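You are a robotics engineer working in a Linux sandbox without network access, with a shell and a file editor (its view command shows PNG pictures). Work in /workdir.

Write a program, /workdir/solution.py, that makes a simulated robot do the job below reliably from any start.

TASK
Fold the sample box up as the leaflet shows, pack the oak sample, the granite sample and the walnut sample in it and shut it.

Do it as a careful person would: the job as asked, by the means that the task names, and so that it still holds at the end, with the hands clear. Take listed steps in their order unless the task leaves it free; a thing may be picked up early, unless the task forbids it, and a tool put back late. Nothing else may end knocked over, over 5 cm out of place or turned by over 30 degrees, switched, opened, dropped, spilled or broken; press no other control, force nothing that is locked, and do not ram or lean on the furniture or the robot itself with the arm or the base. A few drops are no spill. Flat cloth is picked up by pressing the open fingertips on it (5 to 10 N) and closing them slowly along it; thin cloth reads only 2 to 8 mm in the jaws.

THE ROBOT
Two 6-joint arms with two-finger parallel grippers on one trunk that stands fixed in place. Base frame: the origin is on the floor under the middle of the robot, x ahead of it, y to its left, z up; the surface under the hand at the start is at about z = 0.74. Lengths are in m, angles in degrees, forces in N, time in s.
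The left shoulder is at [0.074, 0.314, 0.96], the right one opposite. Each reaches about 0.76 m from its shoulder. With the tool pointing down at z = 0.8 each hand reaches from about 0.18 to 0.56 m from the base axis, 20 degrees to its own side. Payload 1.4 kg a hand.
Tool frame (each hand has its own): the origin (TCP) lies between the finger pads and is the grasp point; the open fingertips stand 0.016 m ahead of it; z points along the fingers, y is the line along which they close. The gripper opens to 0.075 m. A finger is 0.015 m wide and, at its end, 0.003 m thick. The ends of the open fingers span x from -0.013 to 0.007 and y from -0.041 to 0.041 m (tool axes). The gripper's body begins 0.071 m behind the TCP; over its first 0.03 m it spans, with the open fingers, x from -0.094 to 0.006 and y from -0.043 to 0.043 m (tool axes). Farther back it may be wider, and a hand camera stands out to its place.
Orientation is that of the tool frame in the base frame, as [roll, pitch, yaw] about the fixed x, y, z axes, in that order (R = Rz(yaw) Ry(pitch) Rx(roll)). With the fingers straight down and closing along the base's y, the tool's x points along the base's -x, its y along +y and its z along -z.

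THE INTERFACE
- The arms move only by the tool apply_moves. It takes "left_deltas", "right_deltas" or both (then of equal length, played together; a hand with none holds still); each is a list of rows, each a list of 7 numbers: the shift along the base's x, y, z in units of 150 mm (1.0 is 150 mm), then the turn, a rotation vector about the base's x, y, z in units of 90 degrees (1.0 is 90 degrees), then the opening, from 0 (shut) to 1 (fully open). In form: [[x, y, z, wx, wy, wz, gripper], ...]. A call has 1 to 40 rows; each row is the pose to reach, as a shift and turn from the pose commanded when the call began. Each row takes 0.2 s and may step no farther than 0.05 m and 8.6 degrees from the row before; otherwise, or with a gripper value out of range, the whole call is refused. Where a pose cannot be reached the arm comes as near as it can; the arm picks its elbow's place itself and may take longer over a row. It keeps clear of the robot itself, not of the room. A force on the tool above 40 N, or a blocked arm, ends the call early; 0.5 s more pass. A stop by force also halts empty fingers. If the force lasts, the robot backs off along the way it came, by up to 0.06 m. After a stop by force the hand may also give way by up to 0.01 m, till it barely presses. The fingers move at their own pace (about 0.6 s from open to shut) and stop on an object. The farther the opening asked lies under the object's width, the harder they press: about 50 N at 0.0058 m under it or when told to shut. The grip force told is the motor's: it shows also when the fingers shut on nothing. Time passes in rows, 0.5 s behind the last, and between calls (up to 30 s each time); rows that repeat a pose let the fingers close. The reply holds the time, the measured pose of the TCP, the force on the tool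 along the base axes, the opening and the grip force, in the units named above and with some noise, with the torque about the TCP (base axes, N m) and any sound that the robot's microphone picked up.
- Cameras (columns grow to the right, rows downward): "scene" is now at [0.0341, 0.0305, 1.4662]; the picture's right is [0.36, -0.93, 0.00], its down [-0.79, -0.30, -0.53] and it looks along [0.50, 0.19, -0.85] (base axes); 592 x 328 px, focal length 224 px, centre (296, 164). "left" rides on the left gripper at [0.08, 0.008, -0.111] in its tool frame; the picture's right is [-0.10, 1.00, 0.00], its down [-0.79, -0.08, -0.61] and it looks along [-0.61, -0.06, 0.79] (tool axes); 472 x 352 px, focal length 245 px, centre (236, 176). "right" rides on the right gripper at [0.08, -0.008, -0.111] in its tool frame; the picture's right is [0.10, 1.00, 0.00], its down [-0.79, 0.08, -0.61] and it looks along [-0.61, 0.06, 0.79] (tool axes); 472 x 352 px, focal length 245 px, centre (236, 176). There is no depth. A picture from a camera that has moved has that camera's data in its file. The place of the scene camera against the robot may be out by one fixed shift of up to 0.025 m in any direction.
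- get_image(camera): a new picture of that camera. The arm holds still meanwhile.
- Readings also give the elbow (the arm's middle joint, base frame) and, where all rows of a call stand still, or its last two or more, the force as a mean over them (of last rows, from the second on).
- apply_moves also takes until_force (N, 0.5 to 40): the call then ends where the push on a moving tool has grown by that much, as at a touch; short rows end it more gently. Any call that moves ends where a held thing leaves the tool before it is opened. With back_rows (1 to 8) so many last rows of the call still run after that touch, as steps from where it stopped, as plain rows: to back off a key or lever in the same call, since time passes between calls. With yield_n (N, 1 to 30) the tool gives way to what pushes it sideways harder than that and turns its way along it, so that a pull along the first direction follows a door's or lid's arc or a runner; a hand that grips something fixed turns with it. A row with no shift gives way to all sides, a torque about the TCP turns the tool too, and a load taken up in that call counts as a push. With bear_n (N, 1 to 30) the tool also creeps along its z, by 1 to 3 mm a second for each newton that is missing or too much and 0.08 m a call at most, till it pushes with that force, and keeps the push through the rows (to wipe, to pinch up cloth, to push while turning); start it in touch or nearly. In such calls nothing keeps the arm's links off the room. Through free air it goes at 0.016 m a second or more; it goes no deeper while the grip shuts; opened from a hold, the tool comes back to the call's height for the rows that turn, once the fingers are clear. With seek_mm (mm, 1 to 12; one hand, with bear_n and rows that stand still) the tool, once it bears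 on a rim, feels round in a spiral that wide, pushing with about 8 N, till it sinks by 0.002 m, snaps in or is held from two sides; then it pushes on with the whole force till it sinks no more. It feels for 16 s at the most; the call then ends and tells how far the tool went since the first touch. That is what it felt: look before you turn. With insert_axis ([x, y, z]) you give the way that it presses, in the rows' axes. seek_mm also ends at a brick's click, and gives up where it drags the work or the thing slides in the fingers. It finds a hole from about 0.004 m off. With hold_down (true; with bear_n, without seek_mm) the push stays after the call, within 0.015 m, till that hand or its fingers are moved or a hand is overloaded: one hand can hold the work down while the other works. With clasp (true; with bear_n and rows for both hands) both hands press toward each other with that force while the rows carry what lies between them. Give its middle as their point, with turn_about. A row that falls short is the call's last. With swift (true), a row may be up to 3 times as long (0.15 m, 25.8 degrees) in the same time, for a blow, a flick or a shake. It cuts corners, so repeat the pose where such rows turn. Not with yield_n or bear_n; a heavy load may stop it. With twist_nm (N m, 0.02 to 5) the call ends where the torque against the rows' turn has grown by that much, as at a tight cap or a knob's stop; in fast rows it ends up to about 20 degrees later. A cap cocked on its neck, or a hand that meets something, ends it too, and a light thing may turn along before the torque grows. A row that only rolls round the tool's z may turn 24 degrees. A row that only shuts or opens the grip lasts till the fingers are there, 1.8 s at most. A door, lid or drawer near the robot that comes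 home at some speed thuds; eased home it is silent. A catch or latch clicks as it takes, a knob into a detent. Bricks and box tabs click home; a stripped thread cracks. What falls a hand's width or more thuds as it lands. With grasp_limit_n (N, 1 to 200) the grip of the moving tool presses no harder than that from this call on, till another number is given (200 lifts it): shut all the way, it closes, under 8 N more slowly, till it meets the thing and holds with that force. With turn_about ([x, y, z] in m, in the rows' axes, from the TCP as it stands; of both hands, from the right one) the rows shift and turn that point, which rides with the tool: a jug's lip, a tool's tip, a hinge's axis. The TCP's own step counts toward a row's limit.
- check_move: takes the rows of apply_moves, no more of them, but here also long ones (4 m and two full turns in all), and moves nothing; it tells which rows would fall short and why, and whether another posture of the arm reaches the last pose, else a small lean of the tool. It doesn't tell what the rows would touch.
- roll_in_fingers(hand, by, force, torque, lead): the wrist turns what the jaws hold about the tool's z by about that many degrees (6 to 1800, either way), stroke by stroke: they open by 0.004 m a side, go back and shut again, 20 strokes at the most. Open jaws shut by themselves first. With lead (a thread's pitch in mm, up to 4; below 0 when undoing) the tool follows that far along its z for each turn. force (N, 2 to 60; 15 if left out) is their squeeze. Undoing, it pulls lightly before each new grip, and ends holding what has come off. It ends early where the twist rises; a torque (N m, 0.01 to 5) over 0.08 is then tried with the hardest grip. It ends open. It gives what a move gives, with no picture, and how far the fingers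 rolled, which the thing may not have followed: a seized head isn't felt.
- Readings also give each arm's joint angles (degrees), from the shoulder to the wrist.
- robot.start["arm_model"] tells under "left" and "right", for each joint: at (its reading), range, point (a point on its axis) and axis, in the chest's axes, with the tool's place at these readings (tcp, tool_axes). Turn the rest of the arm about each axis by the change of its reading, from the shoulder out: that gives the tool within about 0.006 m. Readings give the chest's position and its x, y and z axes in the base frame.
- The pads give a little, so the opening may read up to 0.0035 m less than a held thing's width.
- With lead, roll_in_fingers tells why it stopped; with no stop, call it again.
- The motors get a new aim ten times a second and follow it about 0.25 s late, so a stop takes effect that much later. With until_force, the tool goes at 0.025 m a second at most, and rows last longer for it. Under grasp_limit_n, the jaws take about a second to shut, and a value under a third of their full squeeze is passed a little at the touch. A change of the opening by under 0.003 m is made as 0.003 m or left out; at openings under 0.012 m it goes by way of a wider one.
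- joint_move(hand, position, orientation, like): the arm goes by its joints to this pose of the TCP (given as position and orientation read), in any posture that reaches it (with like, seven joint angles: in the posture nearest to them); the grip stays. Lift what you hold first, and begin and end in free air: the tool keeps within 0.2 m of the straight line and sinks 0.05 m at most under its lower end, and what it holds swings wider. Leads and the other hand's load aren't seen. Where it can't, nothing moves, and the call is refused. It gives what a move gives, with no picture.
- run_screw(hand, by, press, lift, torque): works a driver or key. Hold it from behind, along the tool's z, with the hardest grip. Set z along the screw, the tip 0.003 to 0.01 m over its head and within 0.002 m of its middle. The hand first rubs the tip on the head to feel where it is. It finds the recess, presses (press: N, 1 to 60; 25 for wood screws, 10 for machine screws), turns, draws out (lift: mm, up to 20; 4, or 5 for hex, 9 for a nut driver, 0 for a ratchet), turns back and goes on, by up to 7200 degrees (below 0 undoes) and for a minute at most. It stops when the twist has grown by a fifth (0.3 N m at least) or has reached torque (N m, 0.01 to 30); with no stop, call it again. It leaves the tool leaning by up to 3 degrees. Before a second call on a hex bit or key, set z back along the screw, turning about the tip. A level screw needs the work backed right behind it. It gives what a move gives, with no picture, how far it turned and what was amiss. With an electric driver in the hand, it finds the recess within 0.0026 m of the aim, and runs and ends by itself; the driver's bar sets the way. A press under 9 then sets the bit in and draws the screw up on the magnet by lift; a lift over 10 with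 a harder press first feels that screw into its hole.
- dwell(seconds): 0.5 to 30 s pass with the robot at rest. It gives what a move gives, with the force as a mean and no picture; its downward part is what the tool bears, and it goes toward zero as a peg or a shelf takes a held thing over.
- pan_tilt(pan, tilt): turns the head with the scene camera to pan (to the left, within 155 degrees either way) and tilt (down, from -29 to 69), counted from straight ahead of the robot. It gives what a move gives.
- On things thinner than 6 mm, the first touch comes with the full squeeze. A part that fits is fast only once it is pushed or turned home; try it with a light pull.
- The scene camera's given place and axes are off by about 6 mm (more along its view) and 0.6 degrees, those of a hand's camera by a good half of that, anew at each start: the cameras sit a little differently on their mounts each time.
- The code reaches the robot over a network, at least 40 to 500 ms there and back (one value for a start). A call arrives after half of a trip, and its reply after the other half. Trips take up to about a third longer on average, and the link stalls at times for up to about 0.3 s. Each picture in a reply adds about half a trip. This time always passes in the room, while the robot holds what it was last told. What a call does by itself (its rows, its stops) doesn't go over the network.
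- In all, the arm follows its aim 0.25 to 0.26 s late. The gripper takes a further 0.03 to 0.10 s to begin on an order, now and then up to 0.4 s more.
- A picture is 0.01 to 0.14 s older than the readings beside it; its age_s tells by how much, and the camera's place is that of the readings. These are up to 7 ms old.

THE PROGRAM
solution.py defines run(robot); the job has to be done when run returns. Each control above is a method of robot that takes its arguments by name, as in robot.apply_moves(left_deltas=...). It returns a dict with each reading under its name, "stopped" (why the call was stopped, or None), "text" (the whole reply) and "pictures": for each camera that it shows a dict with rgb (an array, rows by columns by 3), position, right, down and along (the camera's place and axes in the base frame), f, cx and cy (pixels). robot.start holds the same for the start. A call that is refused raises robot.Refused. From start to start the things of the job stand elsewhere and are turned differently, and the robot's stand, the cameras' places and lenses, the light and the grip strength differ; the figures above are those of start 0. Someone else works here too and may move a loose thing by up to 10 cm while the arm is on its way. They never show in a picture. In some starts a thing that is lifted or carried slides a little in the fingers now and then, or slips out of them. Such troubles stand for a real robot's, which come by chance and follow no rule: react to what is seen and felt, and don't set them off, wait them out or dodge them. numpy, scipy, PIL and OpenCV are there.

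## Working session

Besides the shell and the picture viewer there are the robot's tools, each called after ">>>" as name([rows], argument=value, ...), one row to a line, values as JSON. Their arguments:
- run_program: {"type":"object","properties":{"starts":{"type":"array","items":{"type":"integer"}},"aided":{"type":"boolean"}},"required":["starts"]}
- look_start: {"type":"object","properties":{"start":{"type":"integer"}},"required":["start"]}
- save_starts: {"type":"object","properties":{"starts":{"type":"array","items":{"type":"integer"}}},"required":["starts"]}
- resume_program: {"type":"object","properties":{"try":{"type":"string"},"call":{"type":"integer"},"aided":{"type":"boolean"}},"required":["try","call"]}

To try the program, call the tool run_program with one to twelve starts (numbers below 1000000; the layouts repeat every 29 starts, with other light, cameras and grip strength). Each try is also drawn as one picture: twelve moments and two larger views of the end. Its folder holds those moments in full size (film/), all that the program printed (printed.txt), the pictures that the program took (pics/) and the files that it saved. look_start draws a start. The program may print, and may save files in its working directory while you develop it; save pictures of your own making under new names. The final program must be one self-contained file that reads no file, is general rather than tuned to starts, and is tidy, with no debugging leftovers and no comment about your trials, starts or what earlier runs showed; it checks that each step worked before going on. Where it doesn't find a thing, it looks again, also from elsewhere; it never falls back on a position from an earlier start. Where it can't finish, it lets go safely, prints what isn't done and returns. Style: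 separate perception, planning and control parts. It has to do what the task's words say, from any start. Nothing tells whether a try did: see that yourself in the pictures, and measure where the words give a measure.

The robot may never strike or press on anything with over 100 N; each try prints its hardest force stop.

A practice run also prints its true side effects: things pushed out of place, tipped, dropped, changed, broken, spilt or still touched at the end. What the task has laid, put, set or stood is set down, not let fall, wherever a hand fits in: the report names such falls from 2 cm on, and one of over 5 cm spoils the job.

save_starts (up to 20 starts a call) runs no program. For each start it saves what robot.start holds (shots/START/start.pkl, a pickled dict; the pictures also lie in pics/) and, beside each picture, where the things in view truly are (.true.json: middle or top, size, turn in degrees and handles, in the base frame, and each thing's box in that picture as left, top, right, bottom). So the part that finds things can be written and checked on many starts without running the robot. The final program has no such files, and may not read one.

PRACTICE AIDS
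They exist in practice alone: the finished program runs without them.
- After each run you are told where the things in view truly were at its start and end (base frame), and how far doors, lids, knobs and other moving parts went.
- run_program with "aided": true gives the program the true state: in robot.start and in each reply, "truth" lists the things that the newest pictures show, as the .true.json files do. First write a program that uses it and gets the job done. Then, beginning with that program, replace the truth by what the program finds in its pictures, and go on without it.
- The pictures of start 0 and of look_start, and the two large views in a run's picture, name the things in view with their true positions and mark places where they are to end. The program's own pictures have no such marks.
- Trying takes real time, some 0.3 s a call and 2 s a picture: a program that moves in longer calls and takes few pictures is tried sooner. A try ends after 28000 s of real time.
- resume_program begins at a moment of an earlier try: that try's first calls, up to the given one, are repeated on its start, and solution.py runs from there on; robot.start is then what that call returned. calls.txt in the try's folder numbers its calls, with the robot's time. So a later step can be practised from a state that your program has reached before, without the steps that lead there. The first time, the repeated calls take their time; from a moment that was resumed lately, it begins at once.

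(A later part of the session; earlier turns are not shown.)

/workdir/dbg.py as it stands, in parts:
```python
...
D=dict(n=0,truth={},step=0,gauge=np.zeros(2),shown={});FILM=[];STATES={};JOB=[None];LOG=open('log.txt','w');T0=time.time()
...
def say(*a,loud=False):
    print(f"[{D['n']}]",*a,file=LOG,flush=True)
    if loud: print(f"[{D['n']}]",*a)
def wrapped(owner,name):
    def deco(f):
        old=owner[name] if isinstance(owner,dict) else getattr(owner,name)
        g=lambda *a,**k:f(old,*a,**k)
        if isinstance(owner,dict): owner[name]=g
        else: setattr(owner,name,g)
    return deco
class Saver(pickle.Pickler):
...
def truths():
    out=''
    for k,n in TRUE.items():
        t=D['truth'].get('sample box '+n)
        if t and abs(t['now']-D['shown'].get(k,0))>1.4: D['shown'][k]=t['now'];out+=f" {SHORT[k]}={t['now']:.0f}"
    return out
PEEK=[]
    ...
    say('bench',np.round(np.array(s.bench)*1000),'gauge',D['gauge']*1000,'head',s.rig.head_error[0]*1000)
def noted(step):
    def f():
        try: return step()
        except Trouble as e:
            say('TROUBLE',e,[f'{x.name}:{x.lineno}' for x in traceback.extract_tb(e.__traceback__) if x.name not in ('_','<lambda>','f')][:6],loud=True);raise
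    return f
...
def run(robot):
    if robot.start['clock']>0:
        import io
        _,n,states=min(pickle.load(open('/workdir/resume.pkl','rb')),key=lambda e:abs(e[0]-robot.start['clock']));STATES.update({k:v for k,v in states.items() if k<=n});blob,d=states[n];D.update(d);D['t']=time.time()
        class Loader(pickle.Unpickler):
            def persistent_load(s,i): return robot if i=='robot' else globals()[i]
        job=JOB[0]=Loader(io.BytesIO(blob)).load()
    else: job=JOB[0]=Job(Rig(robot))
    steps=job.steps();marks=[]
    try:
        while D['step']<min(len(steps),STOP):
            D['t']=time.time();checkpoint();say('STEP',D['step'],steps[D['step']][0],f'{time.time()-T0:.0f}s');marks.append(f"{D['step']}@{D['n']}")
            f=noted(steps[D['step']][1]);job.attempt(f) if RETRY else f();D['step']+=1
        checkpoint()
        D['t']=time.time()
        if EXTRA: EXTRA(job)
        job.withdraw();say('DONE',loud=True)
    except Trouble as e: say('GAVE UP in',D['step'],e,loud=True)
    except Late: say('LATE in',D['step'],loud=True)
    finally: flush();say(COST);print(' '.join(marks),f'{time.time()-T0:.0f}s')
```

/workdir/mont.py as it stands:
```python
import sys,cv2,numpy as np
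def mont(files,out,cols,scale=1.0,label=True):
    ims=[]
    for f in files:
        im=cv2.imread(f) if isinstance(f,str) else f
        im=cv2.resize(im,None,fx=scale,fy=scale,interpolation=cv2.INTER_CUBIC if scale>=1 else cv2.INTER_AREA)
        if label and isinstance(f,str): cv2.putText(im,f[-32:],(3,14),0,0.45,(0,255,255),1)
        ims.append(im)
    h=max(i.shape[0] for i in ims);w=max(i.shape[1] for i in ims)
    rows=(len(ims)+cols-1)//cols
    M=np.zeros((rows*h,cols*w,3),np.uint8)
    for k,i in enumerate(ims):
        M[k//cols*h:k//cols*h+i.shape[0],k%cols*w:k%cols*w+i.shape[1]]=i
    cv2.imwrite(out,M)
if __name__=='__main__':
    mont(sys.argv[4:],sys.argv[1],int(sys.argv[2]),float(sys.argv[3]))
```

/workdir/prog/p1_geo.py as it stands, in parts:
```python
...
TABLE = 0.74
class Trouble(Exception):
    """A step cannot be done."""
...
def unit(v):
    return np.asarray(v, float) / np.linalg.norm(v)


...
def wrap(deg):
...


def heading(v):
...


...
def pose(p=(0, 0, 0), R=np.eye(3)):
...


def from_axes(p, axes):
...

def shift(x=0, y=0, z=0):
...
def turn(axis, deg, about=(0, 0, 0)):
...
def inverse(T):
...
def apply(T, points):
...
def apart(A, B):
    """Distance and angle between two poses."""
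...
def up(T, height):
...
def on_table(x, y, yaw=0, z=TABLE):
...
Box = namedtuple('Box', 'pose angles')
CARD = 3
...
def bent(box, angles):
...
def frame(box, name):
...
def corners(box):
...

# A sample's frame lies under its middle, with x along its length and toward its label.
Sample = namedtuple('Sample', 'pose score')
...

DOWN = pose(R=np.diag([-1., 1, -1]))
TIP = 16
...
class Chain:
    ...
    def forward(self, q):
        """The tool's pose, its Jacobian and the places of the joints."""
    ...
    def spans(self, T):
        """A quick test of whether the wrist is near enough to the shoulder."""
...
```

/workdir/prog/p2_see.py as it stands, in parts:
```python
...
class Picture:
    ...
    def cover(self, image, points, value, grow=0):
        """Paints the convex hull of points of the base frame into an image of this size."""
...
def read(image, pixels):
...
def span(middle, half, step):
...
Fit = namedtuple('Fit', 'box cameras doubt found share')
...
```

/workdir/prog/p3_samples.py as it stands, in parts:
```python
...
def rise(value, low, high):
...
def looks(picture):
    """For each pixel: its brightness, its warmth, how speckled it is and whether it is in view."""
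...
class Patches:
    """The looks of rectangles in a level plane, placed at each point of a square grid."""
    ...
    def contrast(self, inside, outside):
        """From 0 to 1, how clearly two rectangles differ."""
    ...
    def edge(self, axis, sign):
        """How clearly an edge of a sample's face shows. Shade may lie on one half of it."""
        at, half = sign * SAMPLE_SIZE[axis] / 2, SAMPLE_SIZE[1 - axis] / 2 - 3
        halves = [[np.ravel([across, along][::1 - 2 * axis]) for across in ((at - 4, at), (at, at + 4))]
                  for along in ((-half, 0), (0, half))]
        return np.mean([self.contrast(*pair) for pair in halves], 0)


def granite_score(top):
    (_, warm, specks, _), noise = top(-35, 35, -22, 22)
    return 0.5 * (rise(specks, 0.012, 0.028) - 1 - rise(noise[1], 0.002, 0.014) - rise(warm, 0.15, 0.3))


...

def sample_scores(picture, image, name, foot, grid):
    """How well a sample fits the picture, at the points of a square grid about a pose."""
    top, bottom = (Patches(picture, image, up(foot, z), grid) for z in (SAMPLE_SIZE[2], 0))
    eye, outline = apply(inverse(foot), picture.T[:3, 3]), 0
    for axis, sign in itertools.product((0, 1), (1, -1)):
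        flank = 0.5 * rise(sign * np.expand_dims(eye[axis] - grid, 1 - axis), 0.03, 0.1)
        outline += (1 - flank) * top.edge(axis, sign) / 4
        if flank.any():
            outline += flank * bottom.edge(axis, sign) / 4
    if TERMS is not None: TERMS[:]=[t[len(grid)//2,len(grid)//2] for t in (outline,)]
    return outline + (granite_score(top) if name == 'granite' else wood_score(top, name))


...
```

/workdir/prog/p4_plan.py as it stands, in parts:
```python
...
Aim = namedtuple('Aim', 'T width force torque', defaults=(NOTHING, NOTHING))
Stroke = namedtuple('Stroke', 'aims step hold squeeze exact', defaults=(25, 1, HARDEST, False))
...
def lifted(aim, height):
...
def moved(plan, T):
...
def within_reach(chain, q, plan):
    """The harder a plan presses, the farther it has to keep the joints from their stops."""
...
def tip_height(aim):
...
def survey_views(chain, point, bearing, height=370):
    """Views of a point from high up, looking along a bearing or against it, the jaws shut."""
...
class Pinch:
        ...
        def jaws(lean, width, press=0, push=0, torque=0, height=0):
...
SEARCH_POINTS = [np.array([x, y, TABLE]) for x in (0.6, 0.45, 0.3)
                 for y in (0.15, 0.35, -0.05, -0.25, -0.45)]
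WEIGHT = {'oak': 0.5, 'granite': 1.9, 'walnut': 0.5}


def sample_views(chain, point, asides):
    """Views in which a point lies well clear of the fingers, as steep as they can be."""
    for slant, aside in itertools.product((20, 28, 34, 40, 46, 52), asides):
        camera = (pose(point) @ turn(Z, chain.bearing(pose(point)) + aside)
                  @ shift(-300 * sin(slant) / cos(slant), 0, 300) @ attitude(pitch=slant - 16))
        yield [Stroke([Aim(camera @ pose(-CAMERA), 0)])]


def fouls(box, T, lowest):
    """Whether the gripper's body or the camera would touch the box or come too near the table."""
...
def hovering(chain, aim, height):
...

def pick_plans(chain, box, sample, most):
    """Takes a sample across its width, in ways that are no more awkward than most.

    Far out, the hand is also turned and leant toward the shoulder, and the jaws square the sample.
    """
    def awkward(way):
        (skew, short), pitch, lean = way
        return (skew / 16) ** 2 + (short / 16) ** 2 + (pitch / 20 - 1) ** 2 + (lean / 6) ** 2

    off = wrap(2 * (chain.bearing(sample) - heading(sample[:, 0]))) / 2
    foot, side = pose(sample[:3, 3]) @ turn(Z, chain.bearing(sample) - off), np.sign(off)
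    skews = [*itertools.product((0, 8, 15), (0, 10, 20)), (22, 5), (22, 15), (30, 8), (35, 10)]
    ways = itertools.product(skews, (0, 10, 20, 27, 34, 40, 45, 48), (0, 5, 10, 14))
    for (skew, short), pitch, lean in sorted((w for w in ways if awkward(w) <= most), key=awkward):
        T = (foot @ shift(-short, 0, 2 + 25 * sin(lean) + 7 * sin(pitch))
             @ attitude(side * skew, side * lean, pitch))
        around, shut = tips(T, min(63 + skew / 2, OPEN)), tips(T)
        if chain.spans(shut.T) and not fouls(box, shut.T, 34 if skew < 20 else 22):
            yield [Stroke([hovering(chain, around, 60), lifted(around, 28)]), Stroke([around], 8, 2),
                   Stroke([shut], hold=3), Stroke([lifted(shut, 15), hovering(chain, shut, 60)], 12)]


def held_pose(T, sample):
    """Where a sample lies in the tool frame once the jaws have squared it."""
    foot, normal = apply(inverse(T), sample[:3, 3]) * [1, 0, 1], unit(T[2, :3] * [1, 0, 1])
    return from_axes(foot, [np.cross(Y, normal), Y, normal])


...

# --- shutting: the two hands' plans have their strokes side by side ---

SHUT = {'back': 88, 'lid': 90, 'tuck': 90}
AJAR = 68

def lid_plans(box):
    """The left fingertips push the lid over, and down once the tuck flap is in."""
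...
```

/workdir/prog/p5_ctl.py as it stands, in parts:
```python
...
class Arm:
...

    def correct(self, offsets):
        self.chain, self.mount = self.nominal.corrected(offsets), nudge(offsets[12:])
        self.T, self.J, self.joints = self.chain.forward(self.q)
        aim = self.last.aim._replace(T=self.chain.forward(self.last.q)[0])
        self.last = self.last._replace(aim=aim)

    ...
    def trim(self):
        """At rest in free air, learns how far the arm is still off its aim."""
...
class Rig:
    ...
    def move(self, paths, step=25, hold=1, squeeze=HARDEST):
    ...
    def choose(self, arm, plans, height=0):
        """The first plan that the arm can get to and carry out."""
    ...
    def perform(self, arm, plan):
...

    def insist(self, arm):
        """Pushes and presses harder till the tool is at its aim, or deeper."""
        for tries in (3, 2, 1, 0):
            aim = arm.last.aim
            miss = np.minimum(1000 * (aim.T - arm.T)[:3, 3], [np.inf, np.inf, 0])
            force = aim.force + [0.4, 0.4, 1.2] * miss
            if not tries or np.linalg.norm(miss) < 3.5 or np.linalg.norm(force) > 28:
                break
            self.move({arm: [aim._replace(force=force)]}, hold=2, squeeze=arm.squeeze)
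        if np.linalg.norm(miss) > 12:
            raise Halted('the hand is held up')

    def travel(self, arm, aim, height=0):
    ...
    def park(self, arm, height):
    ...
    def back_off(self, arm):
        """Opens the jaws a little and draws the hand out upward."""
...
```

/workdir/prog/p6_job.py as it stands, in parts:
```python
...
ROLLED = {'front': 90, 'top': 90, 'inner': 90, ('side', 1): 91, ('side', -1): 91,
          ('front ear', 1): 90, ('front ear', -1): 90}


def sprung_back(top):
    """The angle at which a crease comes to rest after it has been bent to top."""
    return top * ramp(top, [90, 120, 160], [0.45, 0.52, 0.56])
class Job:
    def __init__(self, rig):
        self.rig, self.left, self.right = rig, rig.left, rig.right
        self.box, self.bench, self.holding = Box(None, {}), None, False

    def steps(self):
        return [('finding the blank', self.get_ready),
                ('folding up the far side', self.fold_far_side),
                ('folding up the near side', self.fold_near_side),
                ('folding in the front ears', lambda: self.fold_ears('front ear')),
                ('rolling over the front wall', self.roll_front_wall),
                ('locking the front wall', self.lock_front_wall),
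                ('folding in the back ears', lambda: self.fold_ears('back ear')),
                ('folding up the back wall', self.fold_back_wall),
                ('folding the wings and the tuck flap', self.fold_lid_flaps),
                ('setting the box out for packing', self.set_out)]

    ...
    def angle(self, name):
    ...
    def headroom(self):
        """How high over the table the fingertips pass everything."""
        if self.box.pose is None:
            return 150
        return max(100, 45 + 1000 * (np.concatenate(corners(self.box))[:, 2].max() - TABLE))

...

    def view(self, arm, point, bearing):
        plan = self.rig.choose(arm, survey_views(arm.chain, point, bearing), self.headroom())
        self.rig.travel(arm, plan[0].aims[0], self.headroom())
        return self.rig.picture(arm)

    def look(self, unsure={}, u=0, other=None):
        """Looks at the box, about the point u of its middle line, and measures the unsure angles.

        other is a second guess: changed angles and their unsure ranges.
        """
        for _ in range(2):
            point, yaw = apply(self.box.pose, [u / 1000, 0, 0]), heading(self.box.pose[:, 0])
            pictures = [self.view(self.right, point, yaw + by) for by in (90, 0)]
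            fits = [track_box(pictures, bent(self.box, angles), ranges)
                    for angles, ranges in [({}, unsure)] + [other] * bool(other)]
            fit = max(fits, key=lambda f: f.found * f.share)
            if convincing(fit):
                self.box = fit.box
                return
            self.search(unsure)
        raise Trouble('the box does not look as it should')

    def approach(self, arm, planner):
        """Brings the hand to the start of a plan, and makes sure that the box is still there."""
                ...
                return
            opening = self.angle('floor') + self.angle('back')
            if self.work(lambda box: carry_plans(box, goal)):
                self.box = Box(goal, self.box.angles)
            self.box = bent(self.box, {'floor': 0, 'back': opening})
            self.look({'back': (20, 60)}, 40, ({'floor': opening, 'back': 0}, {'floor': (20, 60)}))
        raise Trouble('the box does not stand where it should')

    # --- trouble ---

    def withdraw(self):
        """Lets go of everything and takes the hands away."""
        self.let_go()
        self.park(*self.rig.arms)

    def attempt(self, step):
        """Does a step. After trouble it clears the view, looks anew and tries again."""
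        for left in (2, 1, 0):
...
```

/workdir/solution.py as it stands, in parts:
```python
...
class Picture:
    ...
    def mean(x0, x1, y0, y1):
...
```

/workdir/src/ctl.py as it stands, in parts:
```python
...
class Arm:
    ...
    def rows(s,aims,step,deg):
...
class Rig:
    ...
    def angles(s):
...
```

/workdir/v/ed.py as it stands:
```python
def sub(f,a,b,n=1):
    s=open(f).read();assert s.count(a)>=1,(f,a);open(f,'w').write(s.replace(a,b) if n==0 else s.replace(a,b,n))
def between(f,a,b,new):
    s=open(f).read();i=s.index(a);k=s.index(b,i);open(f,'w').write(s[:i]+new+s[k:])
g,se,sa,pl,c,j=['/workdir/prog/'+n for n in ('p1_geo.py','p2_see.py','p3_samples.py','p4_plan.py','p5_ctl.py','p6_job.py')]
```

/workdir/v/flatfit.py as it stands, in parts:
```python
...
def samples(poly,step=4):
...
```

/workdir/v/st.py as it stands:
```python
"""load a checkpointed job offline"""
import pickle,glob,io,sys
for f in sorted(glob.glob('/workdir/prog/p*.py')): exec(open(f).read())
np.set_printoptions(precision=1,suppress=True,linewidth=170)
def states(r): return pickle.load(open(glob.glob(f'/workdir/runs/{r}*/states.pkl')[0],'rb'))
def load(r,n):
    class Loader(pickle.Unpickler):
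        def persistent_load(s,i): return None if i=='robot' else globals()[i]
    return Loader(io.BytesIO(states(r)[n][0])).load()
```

```bash
cd /workdir; python3 - <<'EOF'
exec(open('/workdir/v/ed.py').read())
between(g,"# A sample's frame","DOWN = pose",'''# A sample's frame lies under its middle, with x along its length.
Sample = namedtuple('Sample', 'pose score')
MATERIAL = {'oak': 'wood', 'granite': 'stone', 'walnut': 'wood'}
SAMPLE_SIZE = np.array([75, 50, 19])
SAMPLE_CORNERS = SAMPLE_SIZE / 1000 * list(itertools.product((-0.5, 0.5), (-0.5, 0.5), (0, 1)))
BOARD = 9

''')
between(sa,"def granite_score","def sample_scores",'''def stone_score(top):
    (_, warm, specks, _), noise = top(-35, 35, -22, 22)
    return (rise(specks, 0.012, 0.028) - rise(noise[1], 0.002, 0.014) - rise(warm, 0.15, 0.3) - 1) / 2


def wood_scores(top):
    """How much a face looks like labelled wood, and how surely that wood is dark.

    Shade does not change how a wood compares with its own label.
    """
    scores, dark = [], []
    for s in (1, -1):
        (_, warm, _, _), noise = top(*sorted((-33 * s, 12 * s)), -21, 21)
        label, beside = (top(*sorted(s * np.array(ends)), -16, 16)[0] for ends in ((20, 32), (3, 12)))
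        labelled = rise(beside[1] - label[1], 0.08, 0.2) * rise(label[2], 0.006, 0.018)
        plain = rise(warm, 0.1, 0.2) - rise(noise[0] / 12 + noise[1], 0.003, 0.025)
        scores.append((plain - 1) / 2 + (labelled - 1) / 4)
        dark.append(labelled * rise(label[0] - beside[0], 0.35, 0.5))
    return np.max(scores, 0), np.max(dark, 0)


''')
s=open(sa).read();s=s[:s.index('def sample_scores')]+'''def sample_scores(picture, image, kind, foot, grid):
    """How well stone, wood or oak fits the picture, at the points of a square grid about a pose."""
    top, bottom = (Patches(picture, image, up(foot, z), grid) for z in (SAMPLE_SIZE[2], 0))
    eye, outline = apply(inverse(foot), picture.T[:3, 3]), 0
    for axis, sign in itertools.product((0, 1), (1, -1)):
        flank = rise(sign * np.expand_dims(eye[axis] - grid, 1 - axis), 0.03, 0.1) / 2
        outline += (1 - flank) * top.edge(axis, sign) / 4
        if flank.any():
            outline += flank * bottom.edge(axis, sign) / 4
    if kind == 'stone':
        return outline + stone_score(top)
    wood, dark = wood_scores(top)
    return outline + wood - (kind == 'oak') * dark / 2


def match_sample(pictures, kind, near, reach, yaws, heights=(0,), pull=0.004):
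    """The best place for a sample about a pose. pull is the price of each millimetre from it."""
    images, grid = [looks(p) for p in pictures], span(0, reach / 1000, min(reach / 20, 2.5) / 1000)
    best = Sample(near, -np.inf)
    for yaw, height in itertools.product(yaws, heights):
        foot = near @ shift(z=height) @ turn(Z, yaw)
        scores = np.mean([sample_scores(picture, image, kind, foot, grid)
                          for picture, image in zip(pictures, images)], 0)
        scores -= pull * np.sqrt(1e6 * (grid[:, None] ** 2 + grid ** 2) + height ** 2 + yaw ** 2 / 4)
        i, j = np.unravel_index(scores.argmax(), scores.shape)
        if scores[i, j] > best.score:
            best = Sample(foot @ pose([grid[i], grid[j], 0]), scores[i, j])
    return best


def find_sample(picture, kind, point):
    """Searches widely about a point, taking the sample to lie as high as on the board."""
    near = up(on_table(*point[:2]), BOARD)
    return match_sample([picture], kind, near, 190, range(0, 180, 6), pull=0)

'''
open(sa,'w').write(s)
sub(sa,"""        halves = [[np.ravel([across, along][::1 - 2 * axis]) for across in ((at - 4, at), (at, at + 4))]
                  for along in ((-half, 0), (0, half))]
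        return np.mean([self.contrast(*pair) for pair in halves], 0)
""","""        strips = [np.ravel([across, along][::1 - 2 * axis]) for along in ((-half, 0), (0, half))
                  for across in ((at - 4, at), (at, at + 4))]
        return (self.contrast(*strips[:2]) + self.contrast(*strips[2:])) / 2
""")
sub(pl,"WEIGHT = {'oak': 0.5, 'granite': 1.9, 'walnut': 0.5}\n","")
between(pl,"def held_pose","# --- shutting",'''def held_pose(plan, sample):
    """Where a sample lies in the tool frame once the jaws have squared it."""
    T = plan[1].aims[0].T
    foot, normal = apply(inverse(T), sample[:3, 3]) * [1, 0, 1], unit(T[2, :3] * [1, 0, 1])
    return from_axes(foot, [np.cross(Y, normal), Y, normal])


def put_plans(chain, box, held, packed):
    """Sets a sample on the tray's floor beside those that are packed, or else on one of them.

    If the hand has to be pitched otherwise than it was, the sample turns in the loosened jaws.
    """
    def taken(v):
        return any(abs(1000 * apply(inverse(box.pose), other[:3, 3])[1] - v) < 44 for other in packed)

    def awkward(way):
        v, u, _, change, lean = way
        return 30 * slots[v] + v / 19 + (u / 15) ** 2 + (change / 12) ** 2 + (lean / 6) ** 2

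    slots = {v: taken(v) for v in (-57, 0, 57)}
    ways = itertools.product(slots, (-12, 0, 12, 24), (0, 180), (0, 8, -8, 16, -16, -24),
                             (0, 5, -5, 10, -10))
    for v, u, yaw, change, lean in sorted(ways, key=awkward):
        T = (box.pose @ shift(u, v, CARD + SAMPLE_SIZE[2] * slots[v]) @ turn(Z, yaw)
             @ turn(Y, -change) @ turn(X, lean) @ inverse(held))
        down, free = Aim(T, 0), Aim(T, 58)
        if chain.spans(T) and not fouls(box, T, 12):
            yield [Stroke([hovering(chain, down, 100), lifted(down, 70), lifted(down, 20)], 12),
                   Stroke([down, Aim(T, 0, -5 * Z)], 5, 2, 20), Stroke([down, free], hold=4),
                   Stroke([lifted(free, 62), hovering(chain, free, 100)], 15)]


def in_tray(box, sample):
    """Whether a sample lies in the tray, clear of where the lid's flaps will go."""
    points = 1000 * apply(inverse(box.pose) @ sample, SAMPLE_CORNERS)
    return (points > [-64, -94, -10]).all() and (points < [80, 94, 48]).all()


''')
sub(c,'''    def correct(self, offsets):''','''    def laden(self):
        """Whether the jaws are shut on something as wide as a sample."""
        return self.last.aim.width == 0 and abs(self.width - SAMPLE_SIZE[1]) < 6

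    def correct(self, offsets):''')
sub(c,'''    def insist(self''','''    def perform_together(self, plans):
        for strokes in zip(*plans.values()):
            self.move({arm: stroke.aims for arm, stroke in zip(plans, strokes) if stroke.aims}, 10, 2)

    def insist(self''')
sub(j,"self.box, self.bench, self.holding = Box(None, {}), None, False","self.box, self.bench, self.holding, self.packed = Box(None, {}), None, False, []")
sub(j,"""self.set_out)]""","""self.set_out),
                ('packing the oak sample', lambda: self.pack('oak')),
                ('packing the granite sample', lambda: self.pack('granite')),
                ('packing the walnut sample', lambda: self.pack('walnut')),
                ('shutting the lid', self.shut)]""")
sub(j,"""        return max(100, 45 + 1000 * (np.concatenate(corners(self.box))[:, 2].max() - TABLE))""","""        top = 1000 * (np.concatenate(corners(self.box))[:, 2].max() - TABLE)
        return max(100, top + 45) + 15 * any(arm.laden() for arm in self.rig.arms)""")
sub(j,"""    def view(self, arm, point, bearing):
        plan = self.rig.choose(arm, survey_views(arm.chain, point, bearing), self.headroom())
""","""    def view(self, arm, plans):
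        plan = self.rig.choose(arm, plans, self.headroom())
""")
sub(j,"""            pictures = [self.view(self.right, point, yaw + by) for by in (90, 0)]""","""            pictures = [self.view(self.right, survey_views(self.right.chain, point, yaw + by))
                        for by in (90, 0)]""")
sub(j,"""    # --- trouble ---
""",'''    # --- packing and shutting ---

    def only(self, arm):
        """Takes the other hand out of the way."""
        self.park(self.left if arm is self.right else self.right)
        return arm

    def peer(self, point, asides=(0, 30, -30)):
        """A close picture of a point, in which the samples that are packed are blotted out."""
        arm = self.only(self.left if point[1] > -0.03 else self.right)
        picture = self.view(arm, sample_views(arm.chain, point, asides))
        for sample in self.packed:
            picture.cover(picture.free, apply(self.box.pose @ sample, SAMPLE_CORNERS), 0)
        return picture

    def locate(self, name, points):
        """Looks about one point after the other. What may be the sample gets a second look."""
        kind, best = name if name == 'oak' else MATERIAL[name], Sample(None, FAINT)
        for point in points:
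            first = self.peer(point)
            guess = find_sample(first, kind, point)
            if guess.score > best.score and any(reaches(arm.chain, guess.pose) for arm in self.rig.arms):
                pictures = [first, self.peer(guess.pose[:3, 3], (35, -35, 20, -20, 0))]
                sample = match_sample(pictures, kind, guess.pose, 30, span(0, 6, 3),
                                      range(-BOARD, 25, 3), 0.002)
                best = max(best, sample, key=lambda s: s.score)
            if best.score > CLEAR:
                break
        if best.pose is None:
            raise Trouble(f'the {name} sample is nowhere to be seen')
        return best.pose

    def hand_for(self, sample):
        """The hand that takes a sample most easily and can also put it in."""
        def first(plans):
            return next((plan for plan in plans if within_reach(arm.chain, arm.last.q, plan)), None)

        for most, arm in itertools.product((1, 3, 6, 10, 20), (self.right, self.left)):
            plan = first(pick_plans(arm.chain, self.box, sample, most))
            if plan and first(put_plans(arm.chain, self.box, held_pose(plan, sample), self.packed)):
                return self.only(arm)
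        raise Trouble('neither hand reaches the sample')

    def pick_up(self, arm, material, sample):
        """Returns where the sample lies in the tool frame, or None if it has not been taken."""
        plan = self.rig.choose(arm, pick_plans(arm.chain, self.box, sample), self.headroom())
        self.rig.travel(arm, plan[0].aims[0], self.headroom())
        arm.trim()
        seen = match_sample([self.rig.picture(arm)], material, sample, 24, span(0, 8, 2), pull=0.008)
        if seen.score < FAINT or apart(seen.pose, sample)[0] > 14:
            return None
        *take, lift = moved(plan, seen.pose @ inverse(sample))
        self.rig.perform(arm, take)
        if not arm.laden():
            self.rig.back_off(arm)
            return None
        self.rig.perform(arm, [lift])
        return held_pose(plan, sample)

    def put_in(self, arm, material, held):
        """Sets the sample down in the tray, and returns how it is seen there."""
        plan = self.approach(arm, lambda box: put_plans(arm.chain, box, held, self.packed))
        self.rig.perform(arm, plan)
        place = plan[1].aims[0].T @ held
        place = on_table(*place[:2, 3], heading(place[:, 0]), place[2, 3])
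        return match_sample([self.peer(place[:3, 3])], material, place, 30, span(0, 15, 3), pull=0.002)

    def pack(self, name):
        """A sample that has been moved or has slipped is first sought where it was last."""
        last = []
        for _ in range(7):
            sample = self.locate(name, last + SEARCH_POINTS)
            if not in_tray(self.box, sample):
                arm = self.hand_for(sample)
                try:
                    held = self.pick_up(arm, MATERIAL[name], sample)
                    sample, score = (sample, 0) if held is None else self.put_in(arm, MATERIAL[name], held)
                except Halted:
                    sample, score = arm.T, 0
                    self.rig.back_off(arm)
                    self.park(self.left)
                    self.look({'back': (0, 60)}, 40)
                if score < FAINT or not in_tray(self.box, sample):
                    last = [np.r_[sample[:2, 3], TABLE]]
                    continue
            self.packed.append(inverse(self.box.pose) @ sample)
            return
        raise Trouble(f'the {name} sample does not get into the tray')

    def shut(self):
        for _ in range(4):
            self.only(self.right)
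            plans = {self.right: self.approach(self.right, tuck_plans),
                     self.left: self.rig.choose(self.left, lid_plans(self.box), self.headroom())}
            self.rig.travel(self.left, plans[self.left][0].aims[0], self.headroom())
            try:
                self.rig.perform_together(plans)
            except Halted:
                for arm in plans:
                    self.rig.back_off(arm)
            self.park(self.left)
            self.box = bent(self.box, SPRUNG)
            self.look({'back': (25, 90), 'lid': (0, 90)}, 0, (SHUT, {'lid': (66, 96)}))
            if self.angle('back') > 80 and self.angle('back') + self.angle('lid') > 174:
                return
        raise Trouble('the lid does not stay shut')

    # --- trouble ---
''')
sub(j,"""('front ear', -1): 90}
""","""('front ear', -1): 90}
SPRUNG = {'back': 45, 'lid': 40, 'tuck': 60}
SHUT = {'back': 88, 'lid': 92, 'tuck': 90}
FAINT, CLEAR = 0.22, 0.45
""")
sub(pl,"SHUT = {'back': 88, 'lid': 90, 'tuck': 90}\n","")
sub(pl,"def pick_plans(chain, box, sample, most):","def pick_plans(chain, box, sample, most=20):")
sub(pl,"abs(1000 * apply(inverse(box.pose), other[:3, 3])[1] - v) < 44","abs(1000 * other[1, 3] - v) < 44")
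sub(pl,"""beside those that are packed, or else on one of them.

    If the hand has to be pitched otherwise than it was, the sample turns in the loosened jaws.""","""beside those that are packed, or else on one of them.

    These are given in the box frame. If the hand has to be pitched otherwise than it was, the
    sample turns in the loosened jaws.""")
sub(j,"any(reaches(arm.chain, guess.pose) for arm in self.rig.arms)","at_hand(guess.pose[:3, 3])")
sub(pl,"def sample_views(",'''def at_hand(point):
    """Whether a point is near enough to a shoulder to be looked at closely."""
    return np.hypot(point[0] - 0.06, abs(point[1]) - 0.3) < 0.74


def sample_views(''')
sub(j,"self.left if point[1] > -0.03 else self.right","self.left if point[1] > 0 else self.right")
sub(pl,"(20, 28, 34, 40, 46, 52)","(20, 28, 34, 40, 46, 52, 57)")
d='/workdir/dbg.py'
sub(d,"        job=JOB[0]=Loader(io.BytesIO(blob)).load()\n","        job=JOB[0]=Loader(io.BytesIO(blob)).load()\n        if not hasattr(job,'packed'): job.packed=[]\n")
sub(d,"def noted(step):",'''@wrapped(globals(),'match_sample')
def _(old,pictures,kind,near,reach,*a,**k):
    t0=time.time();S=old(pictures,kind,near,reach,*a,**k);o=f'  sample {kind} r{reach} {S.score:.2f} at {S.pose[:3,3]*1000-[0,0,740]} {time.time()-t0:.1f}s'
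    ts=[t for n,t in D['truth'].items() if n.endswith(' sample')]
    if ts:
        t=min(ts,key=lambda t:np.linalg.norm(t['centre'][:2]-S.pose[:2,3]))
        o+=f" {t['name'][:3]} off {(S.pose[:3,3]-[*(t['centre'][:2]+D['gauge']),t['foot_top_z'][0]])*1000} {wrap(2*(heading(S.pose[:,0])-t['yaw']-90))/2:.0f}"
    FILM[-1].setdefault('samples',[]).append((len(pictures),kind,near,reach,S.pose));say(o);return S
@wrapped(Rig,'perform_together')
def _(old,s,plans):
    for i in range(len(next(iter(plans.values())))):
        old(s,{a:p[i:i+1] for a,p in plans.items()})
        if D['step'] in PEEK: s.picture()
        say('   ',*[place(a) for a in plans],truths() if D['step'] in PEEK else '')
def noted(step):''')
EOF
cat > v/mock.py <<'EOF'
"""kinematic mock: runs job code offline against a robot that does what it is told; perception is stubbed"""
exec(open('/workdir/v/st.py').read())
import time
class Mock:
    class Refused(Exception): pass
def mock(job,samples):
    rig=job.rig;N=[0,0]
    def call(control,**k):
        N[0]+=1
        return dict(text='',stopped=None)
    rig.call=call
    def play(rows,hold=1,squeeze=200):
        N[1]+=max(map(len,rows.values()))+hold+2.5
        for arm,own in rows.items():
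            arm.last=own[-1];arm.q=own[-1].q;arm.T,arm.J,arm.joints=arm.chain.forward(arm.q);arm.width=own[-1].aim.width or (50 if tip_height(own[-1].aim)<40 or arm.width==50 else 0)
            low=min(tip_height(r.aim) for r in own);bad=[i for i,r in enumerate(own) if fouls(job.box,r.aim.T,5)]
            if bad and not QUIET[0]: print('   foul',arm.name,bad,len(own),own[bad[0]].aim.T[:3,3]*1000)
    rig.play=play
    class P: free=None;cover=lambda *a:None
    rig.picture=lambda arm=None:P()
    G=globals()
    G['find_sample']=lambda p,kind,point:Sample(samples[len(job.packed)],.6)
    G['match_sample']=lambda p,kind,near,*a,**k:Sample(near,.6)
    G['refit_box']=lambda p,box,*a,**k:Fit(box,0,0,200,.9)
    G['track_box']=lambda p,box,*a,**k:Fit(box,0,0,200+box.angles['lid'],.9)
    return N
QUIET=[0]
if __name__=='__main__':
    for y,S in ((-.16,[(.626,.289,88),(.622,.183,88),(.619,.077,88)]),(-.203,[(.679,.131,90),(.68,.025,90),(.68,-.081,90)]),(-.254,[(.529,.084,90),(.528,-.022,90),(.527,-.128,90)]),(-.16,[(.612,.017,108),(.579,.117,108),(.546,.218,108)]),(-.16,[(.595,.387,85),(.586,.281,85),(.577,.175,85)])):
        job=load('079',732);job.packed=[];job.box=Box(on_table(.355,y,90),job.box.angles);N=mock(job,[on_table(*s,TABLE+.009) for s in S]);t0=time.time();QUIET[0]=0
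        for name,step in job.steps()[10:]:
            QUIET[0]=name[0]=='s';step();print(name,N[1]*.2,job.packed[-1][:3,3]*1000)
        print(time.time()-t0)
EOF
python3 v/mock.py
```

```text
packing the oak sample 44.300000000000004 [  0. -57.   3.]
packing the granite sample 84.60000000000001 [0. 0. 3.]
packing the walnut sample 124.30000000000001 [-12.  57.   3.]
shutting the lid 166.4 [-12.  57.   3.]
1.8873021602630615
packing the oak sample 40.7 [0. 0. 3.]
packing the granite sample 80.2 [ 0. 57.  3.]
packing the walnut sample 118.9 [  0. -57.   3.]
shutting the lid 161.20000000000002 [  0. -57.   3.]
2.917056083679199
packing the oak sample 42.300000000000004 [ 0. 57.  3.]
packing the granite sample 81.4 [  0. -57.   3.]
packing the walnut sample 120.30000000000001 [0. 0. 3.]
shutting the lid 163.0 [0. 0. 3.]
1.7941553592681885
packing the oak sample 40.5 [-12. -57.   3.]
packing the granite sample 80.4 [0. 0. 3.]
packing the walnut sample 121.7 [ 0. 57.  3.]
shutting the lid 163.8 [ 0. 57.  3.]
1.7196102142333984
packing the oak sample 44.1 [  0. -57.   3.]
packing the granite sample 87.0 [0. 0. 3.]
packing the walnut sample 128.3 [ 0. 57.  3.]
shutting the lid 170.4 [ 0. 57.  3.]
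1.926591157913208
```

```bash
cd /workdir && ls && cat mk.sh rs.sh last.sh && wc -l prog/*.py dbg.py && ls tries 2>/dev/null | tail -5
```

```text
__pycache__
dbg.py
exp
last.sh
mk.sh
mont.py
pics
prog
prog_074
resume.pkl
rs.sh
runs
shots
solution.py
src
start0
tab.py
v
#!/bin/bash
# mk.sh [final | python lines appended after the practice layer]
cd /workdir
if [ "$1" = final ]; then cat prog/p*.py > solution.py; else cat prog/p*.py dbg.py > solution.py; for l in "$@"; do if [ -f "$l" ]; then cat "$l"; else echo "$l"; fi >> solution.py; done; fi
python3 -m py_compile solution.py
#!/bin/bash
# rs.sh run call [run call ...]
cd /workdir; python3 - "$@" <<'P'
import pickle,glob,sys
out=[]
for r,n in zip(sys.argv[1::2],map(int,sys.argv[2::2])):
    d=glob.glob(f'runs/{r}*')[0];m=pickle.load(open(d+'/states.pkl','rb'));assert n in m,sorted(m)
    t=[float(l.split()[1]) for l in open(d+'/calls.txt') if l.split()[0]==str(n)][0];out.append((t,n,m))
pickle.dump(out,open('resume.pkl','wb'))
P
#!/bin/bash
# montage of the pictures of the last run: last.sh cols scale [skip]
cd /workdir; R=${RUN:-$(ls -d runs/* | tail -1)}; echo $R
python3 - <<P
import glob,cv2,numpy as np
from mont import mont
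fs=[f for f in sorted(glob.glob('$R/pics/*.png')) if not f.split('/')[-1].startswith('000')]
fs=fs[${3:-0}:][:${4:-12}]
ims=[]
for f in fs:
    i=cv2.imread(f)
    if 'scene' not in f: i=i[::-1,::-1]
    else: i=i[:,60:532]
    i=(255*(i/255.)**0.75).astype('u1').copy()
    cv2.putText(i,f.split('/')[-1][:-4],(3,14),0,0.5,(0,255,255),1);ims.append(i)
mont(ims,'v/a.png',${1:-3},${2:-1.2})
P
   291 prog/p1_geo.py
   384 prog/p2_see.py
   102 prog/p3_samples.py
   561 prog/p4_plan.py
   271 prog/p5_ctl.py
   435 prog/p6_job.py
   153 dbg.py
  2197 total
```

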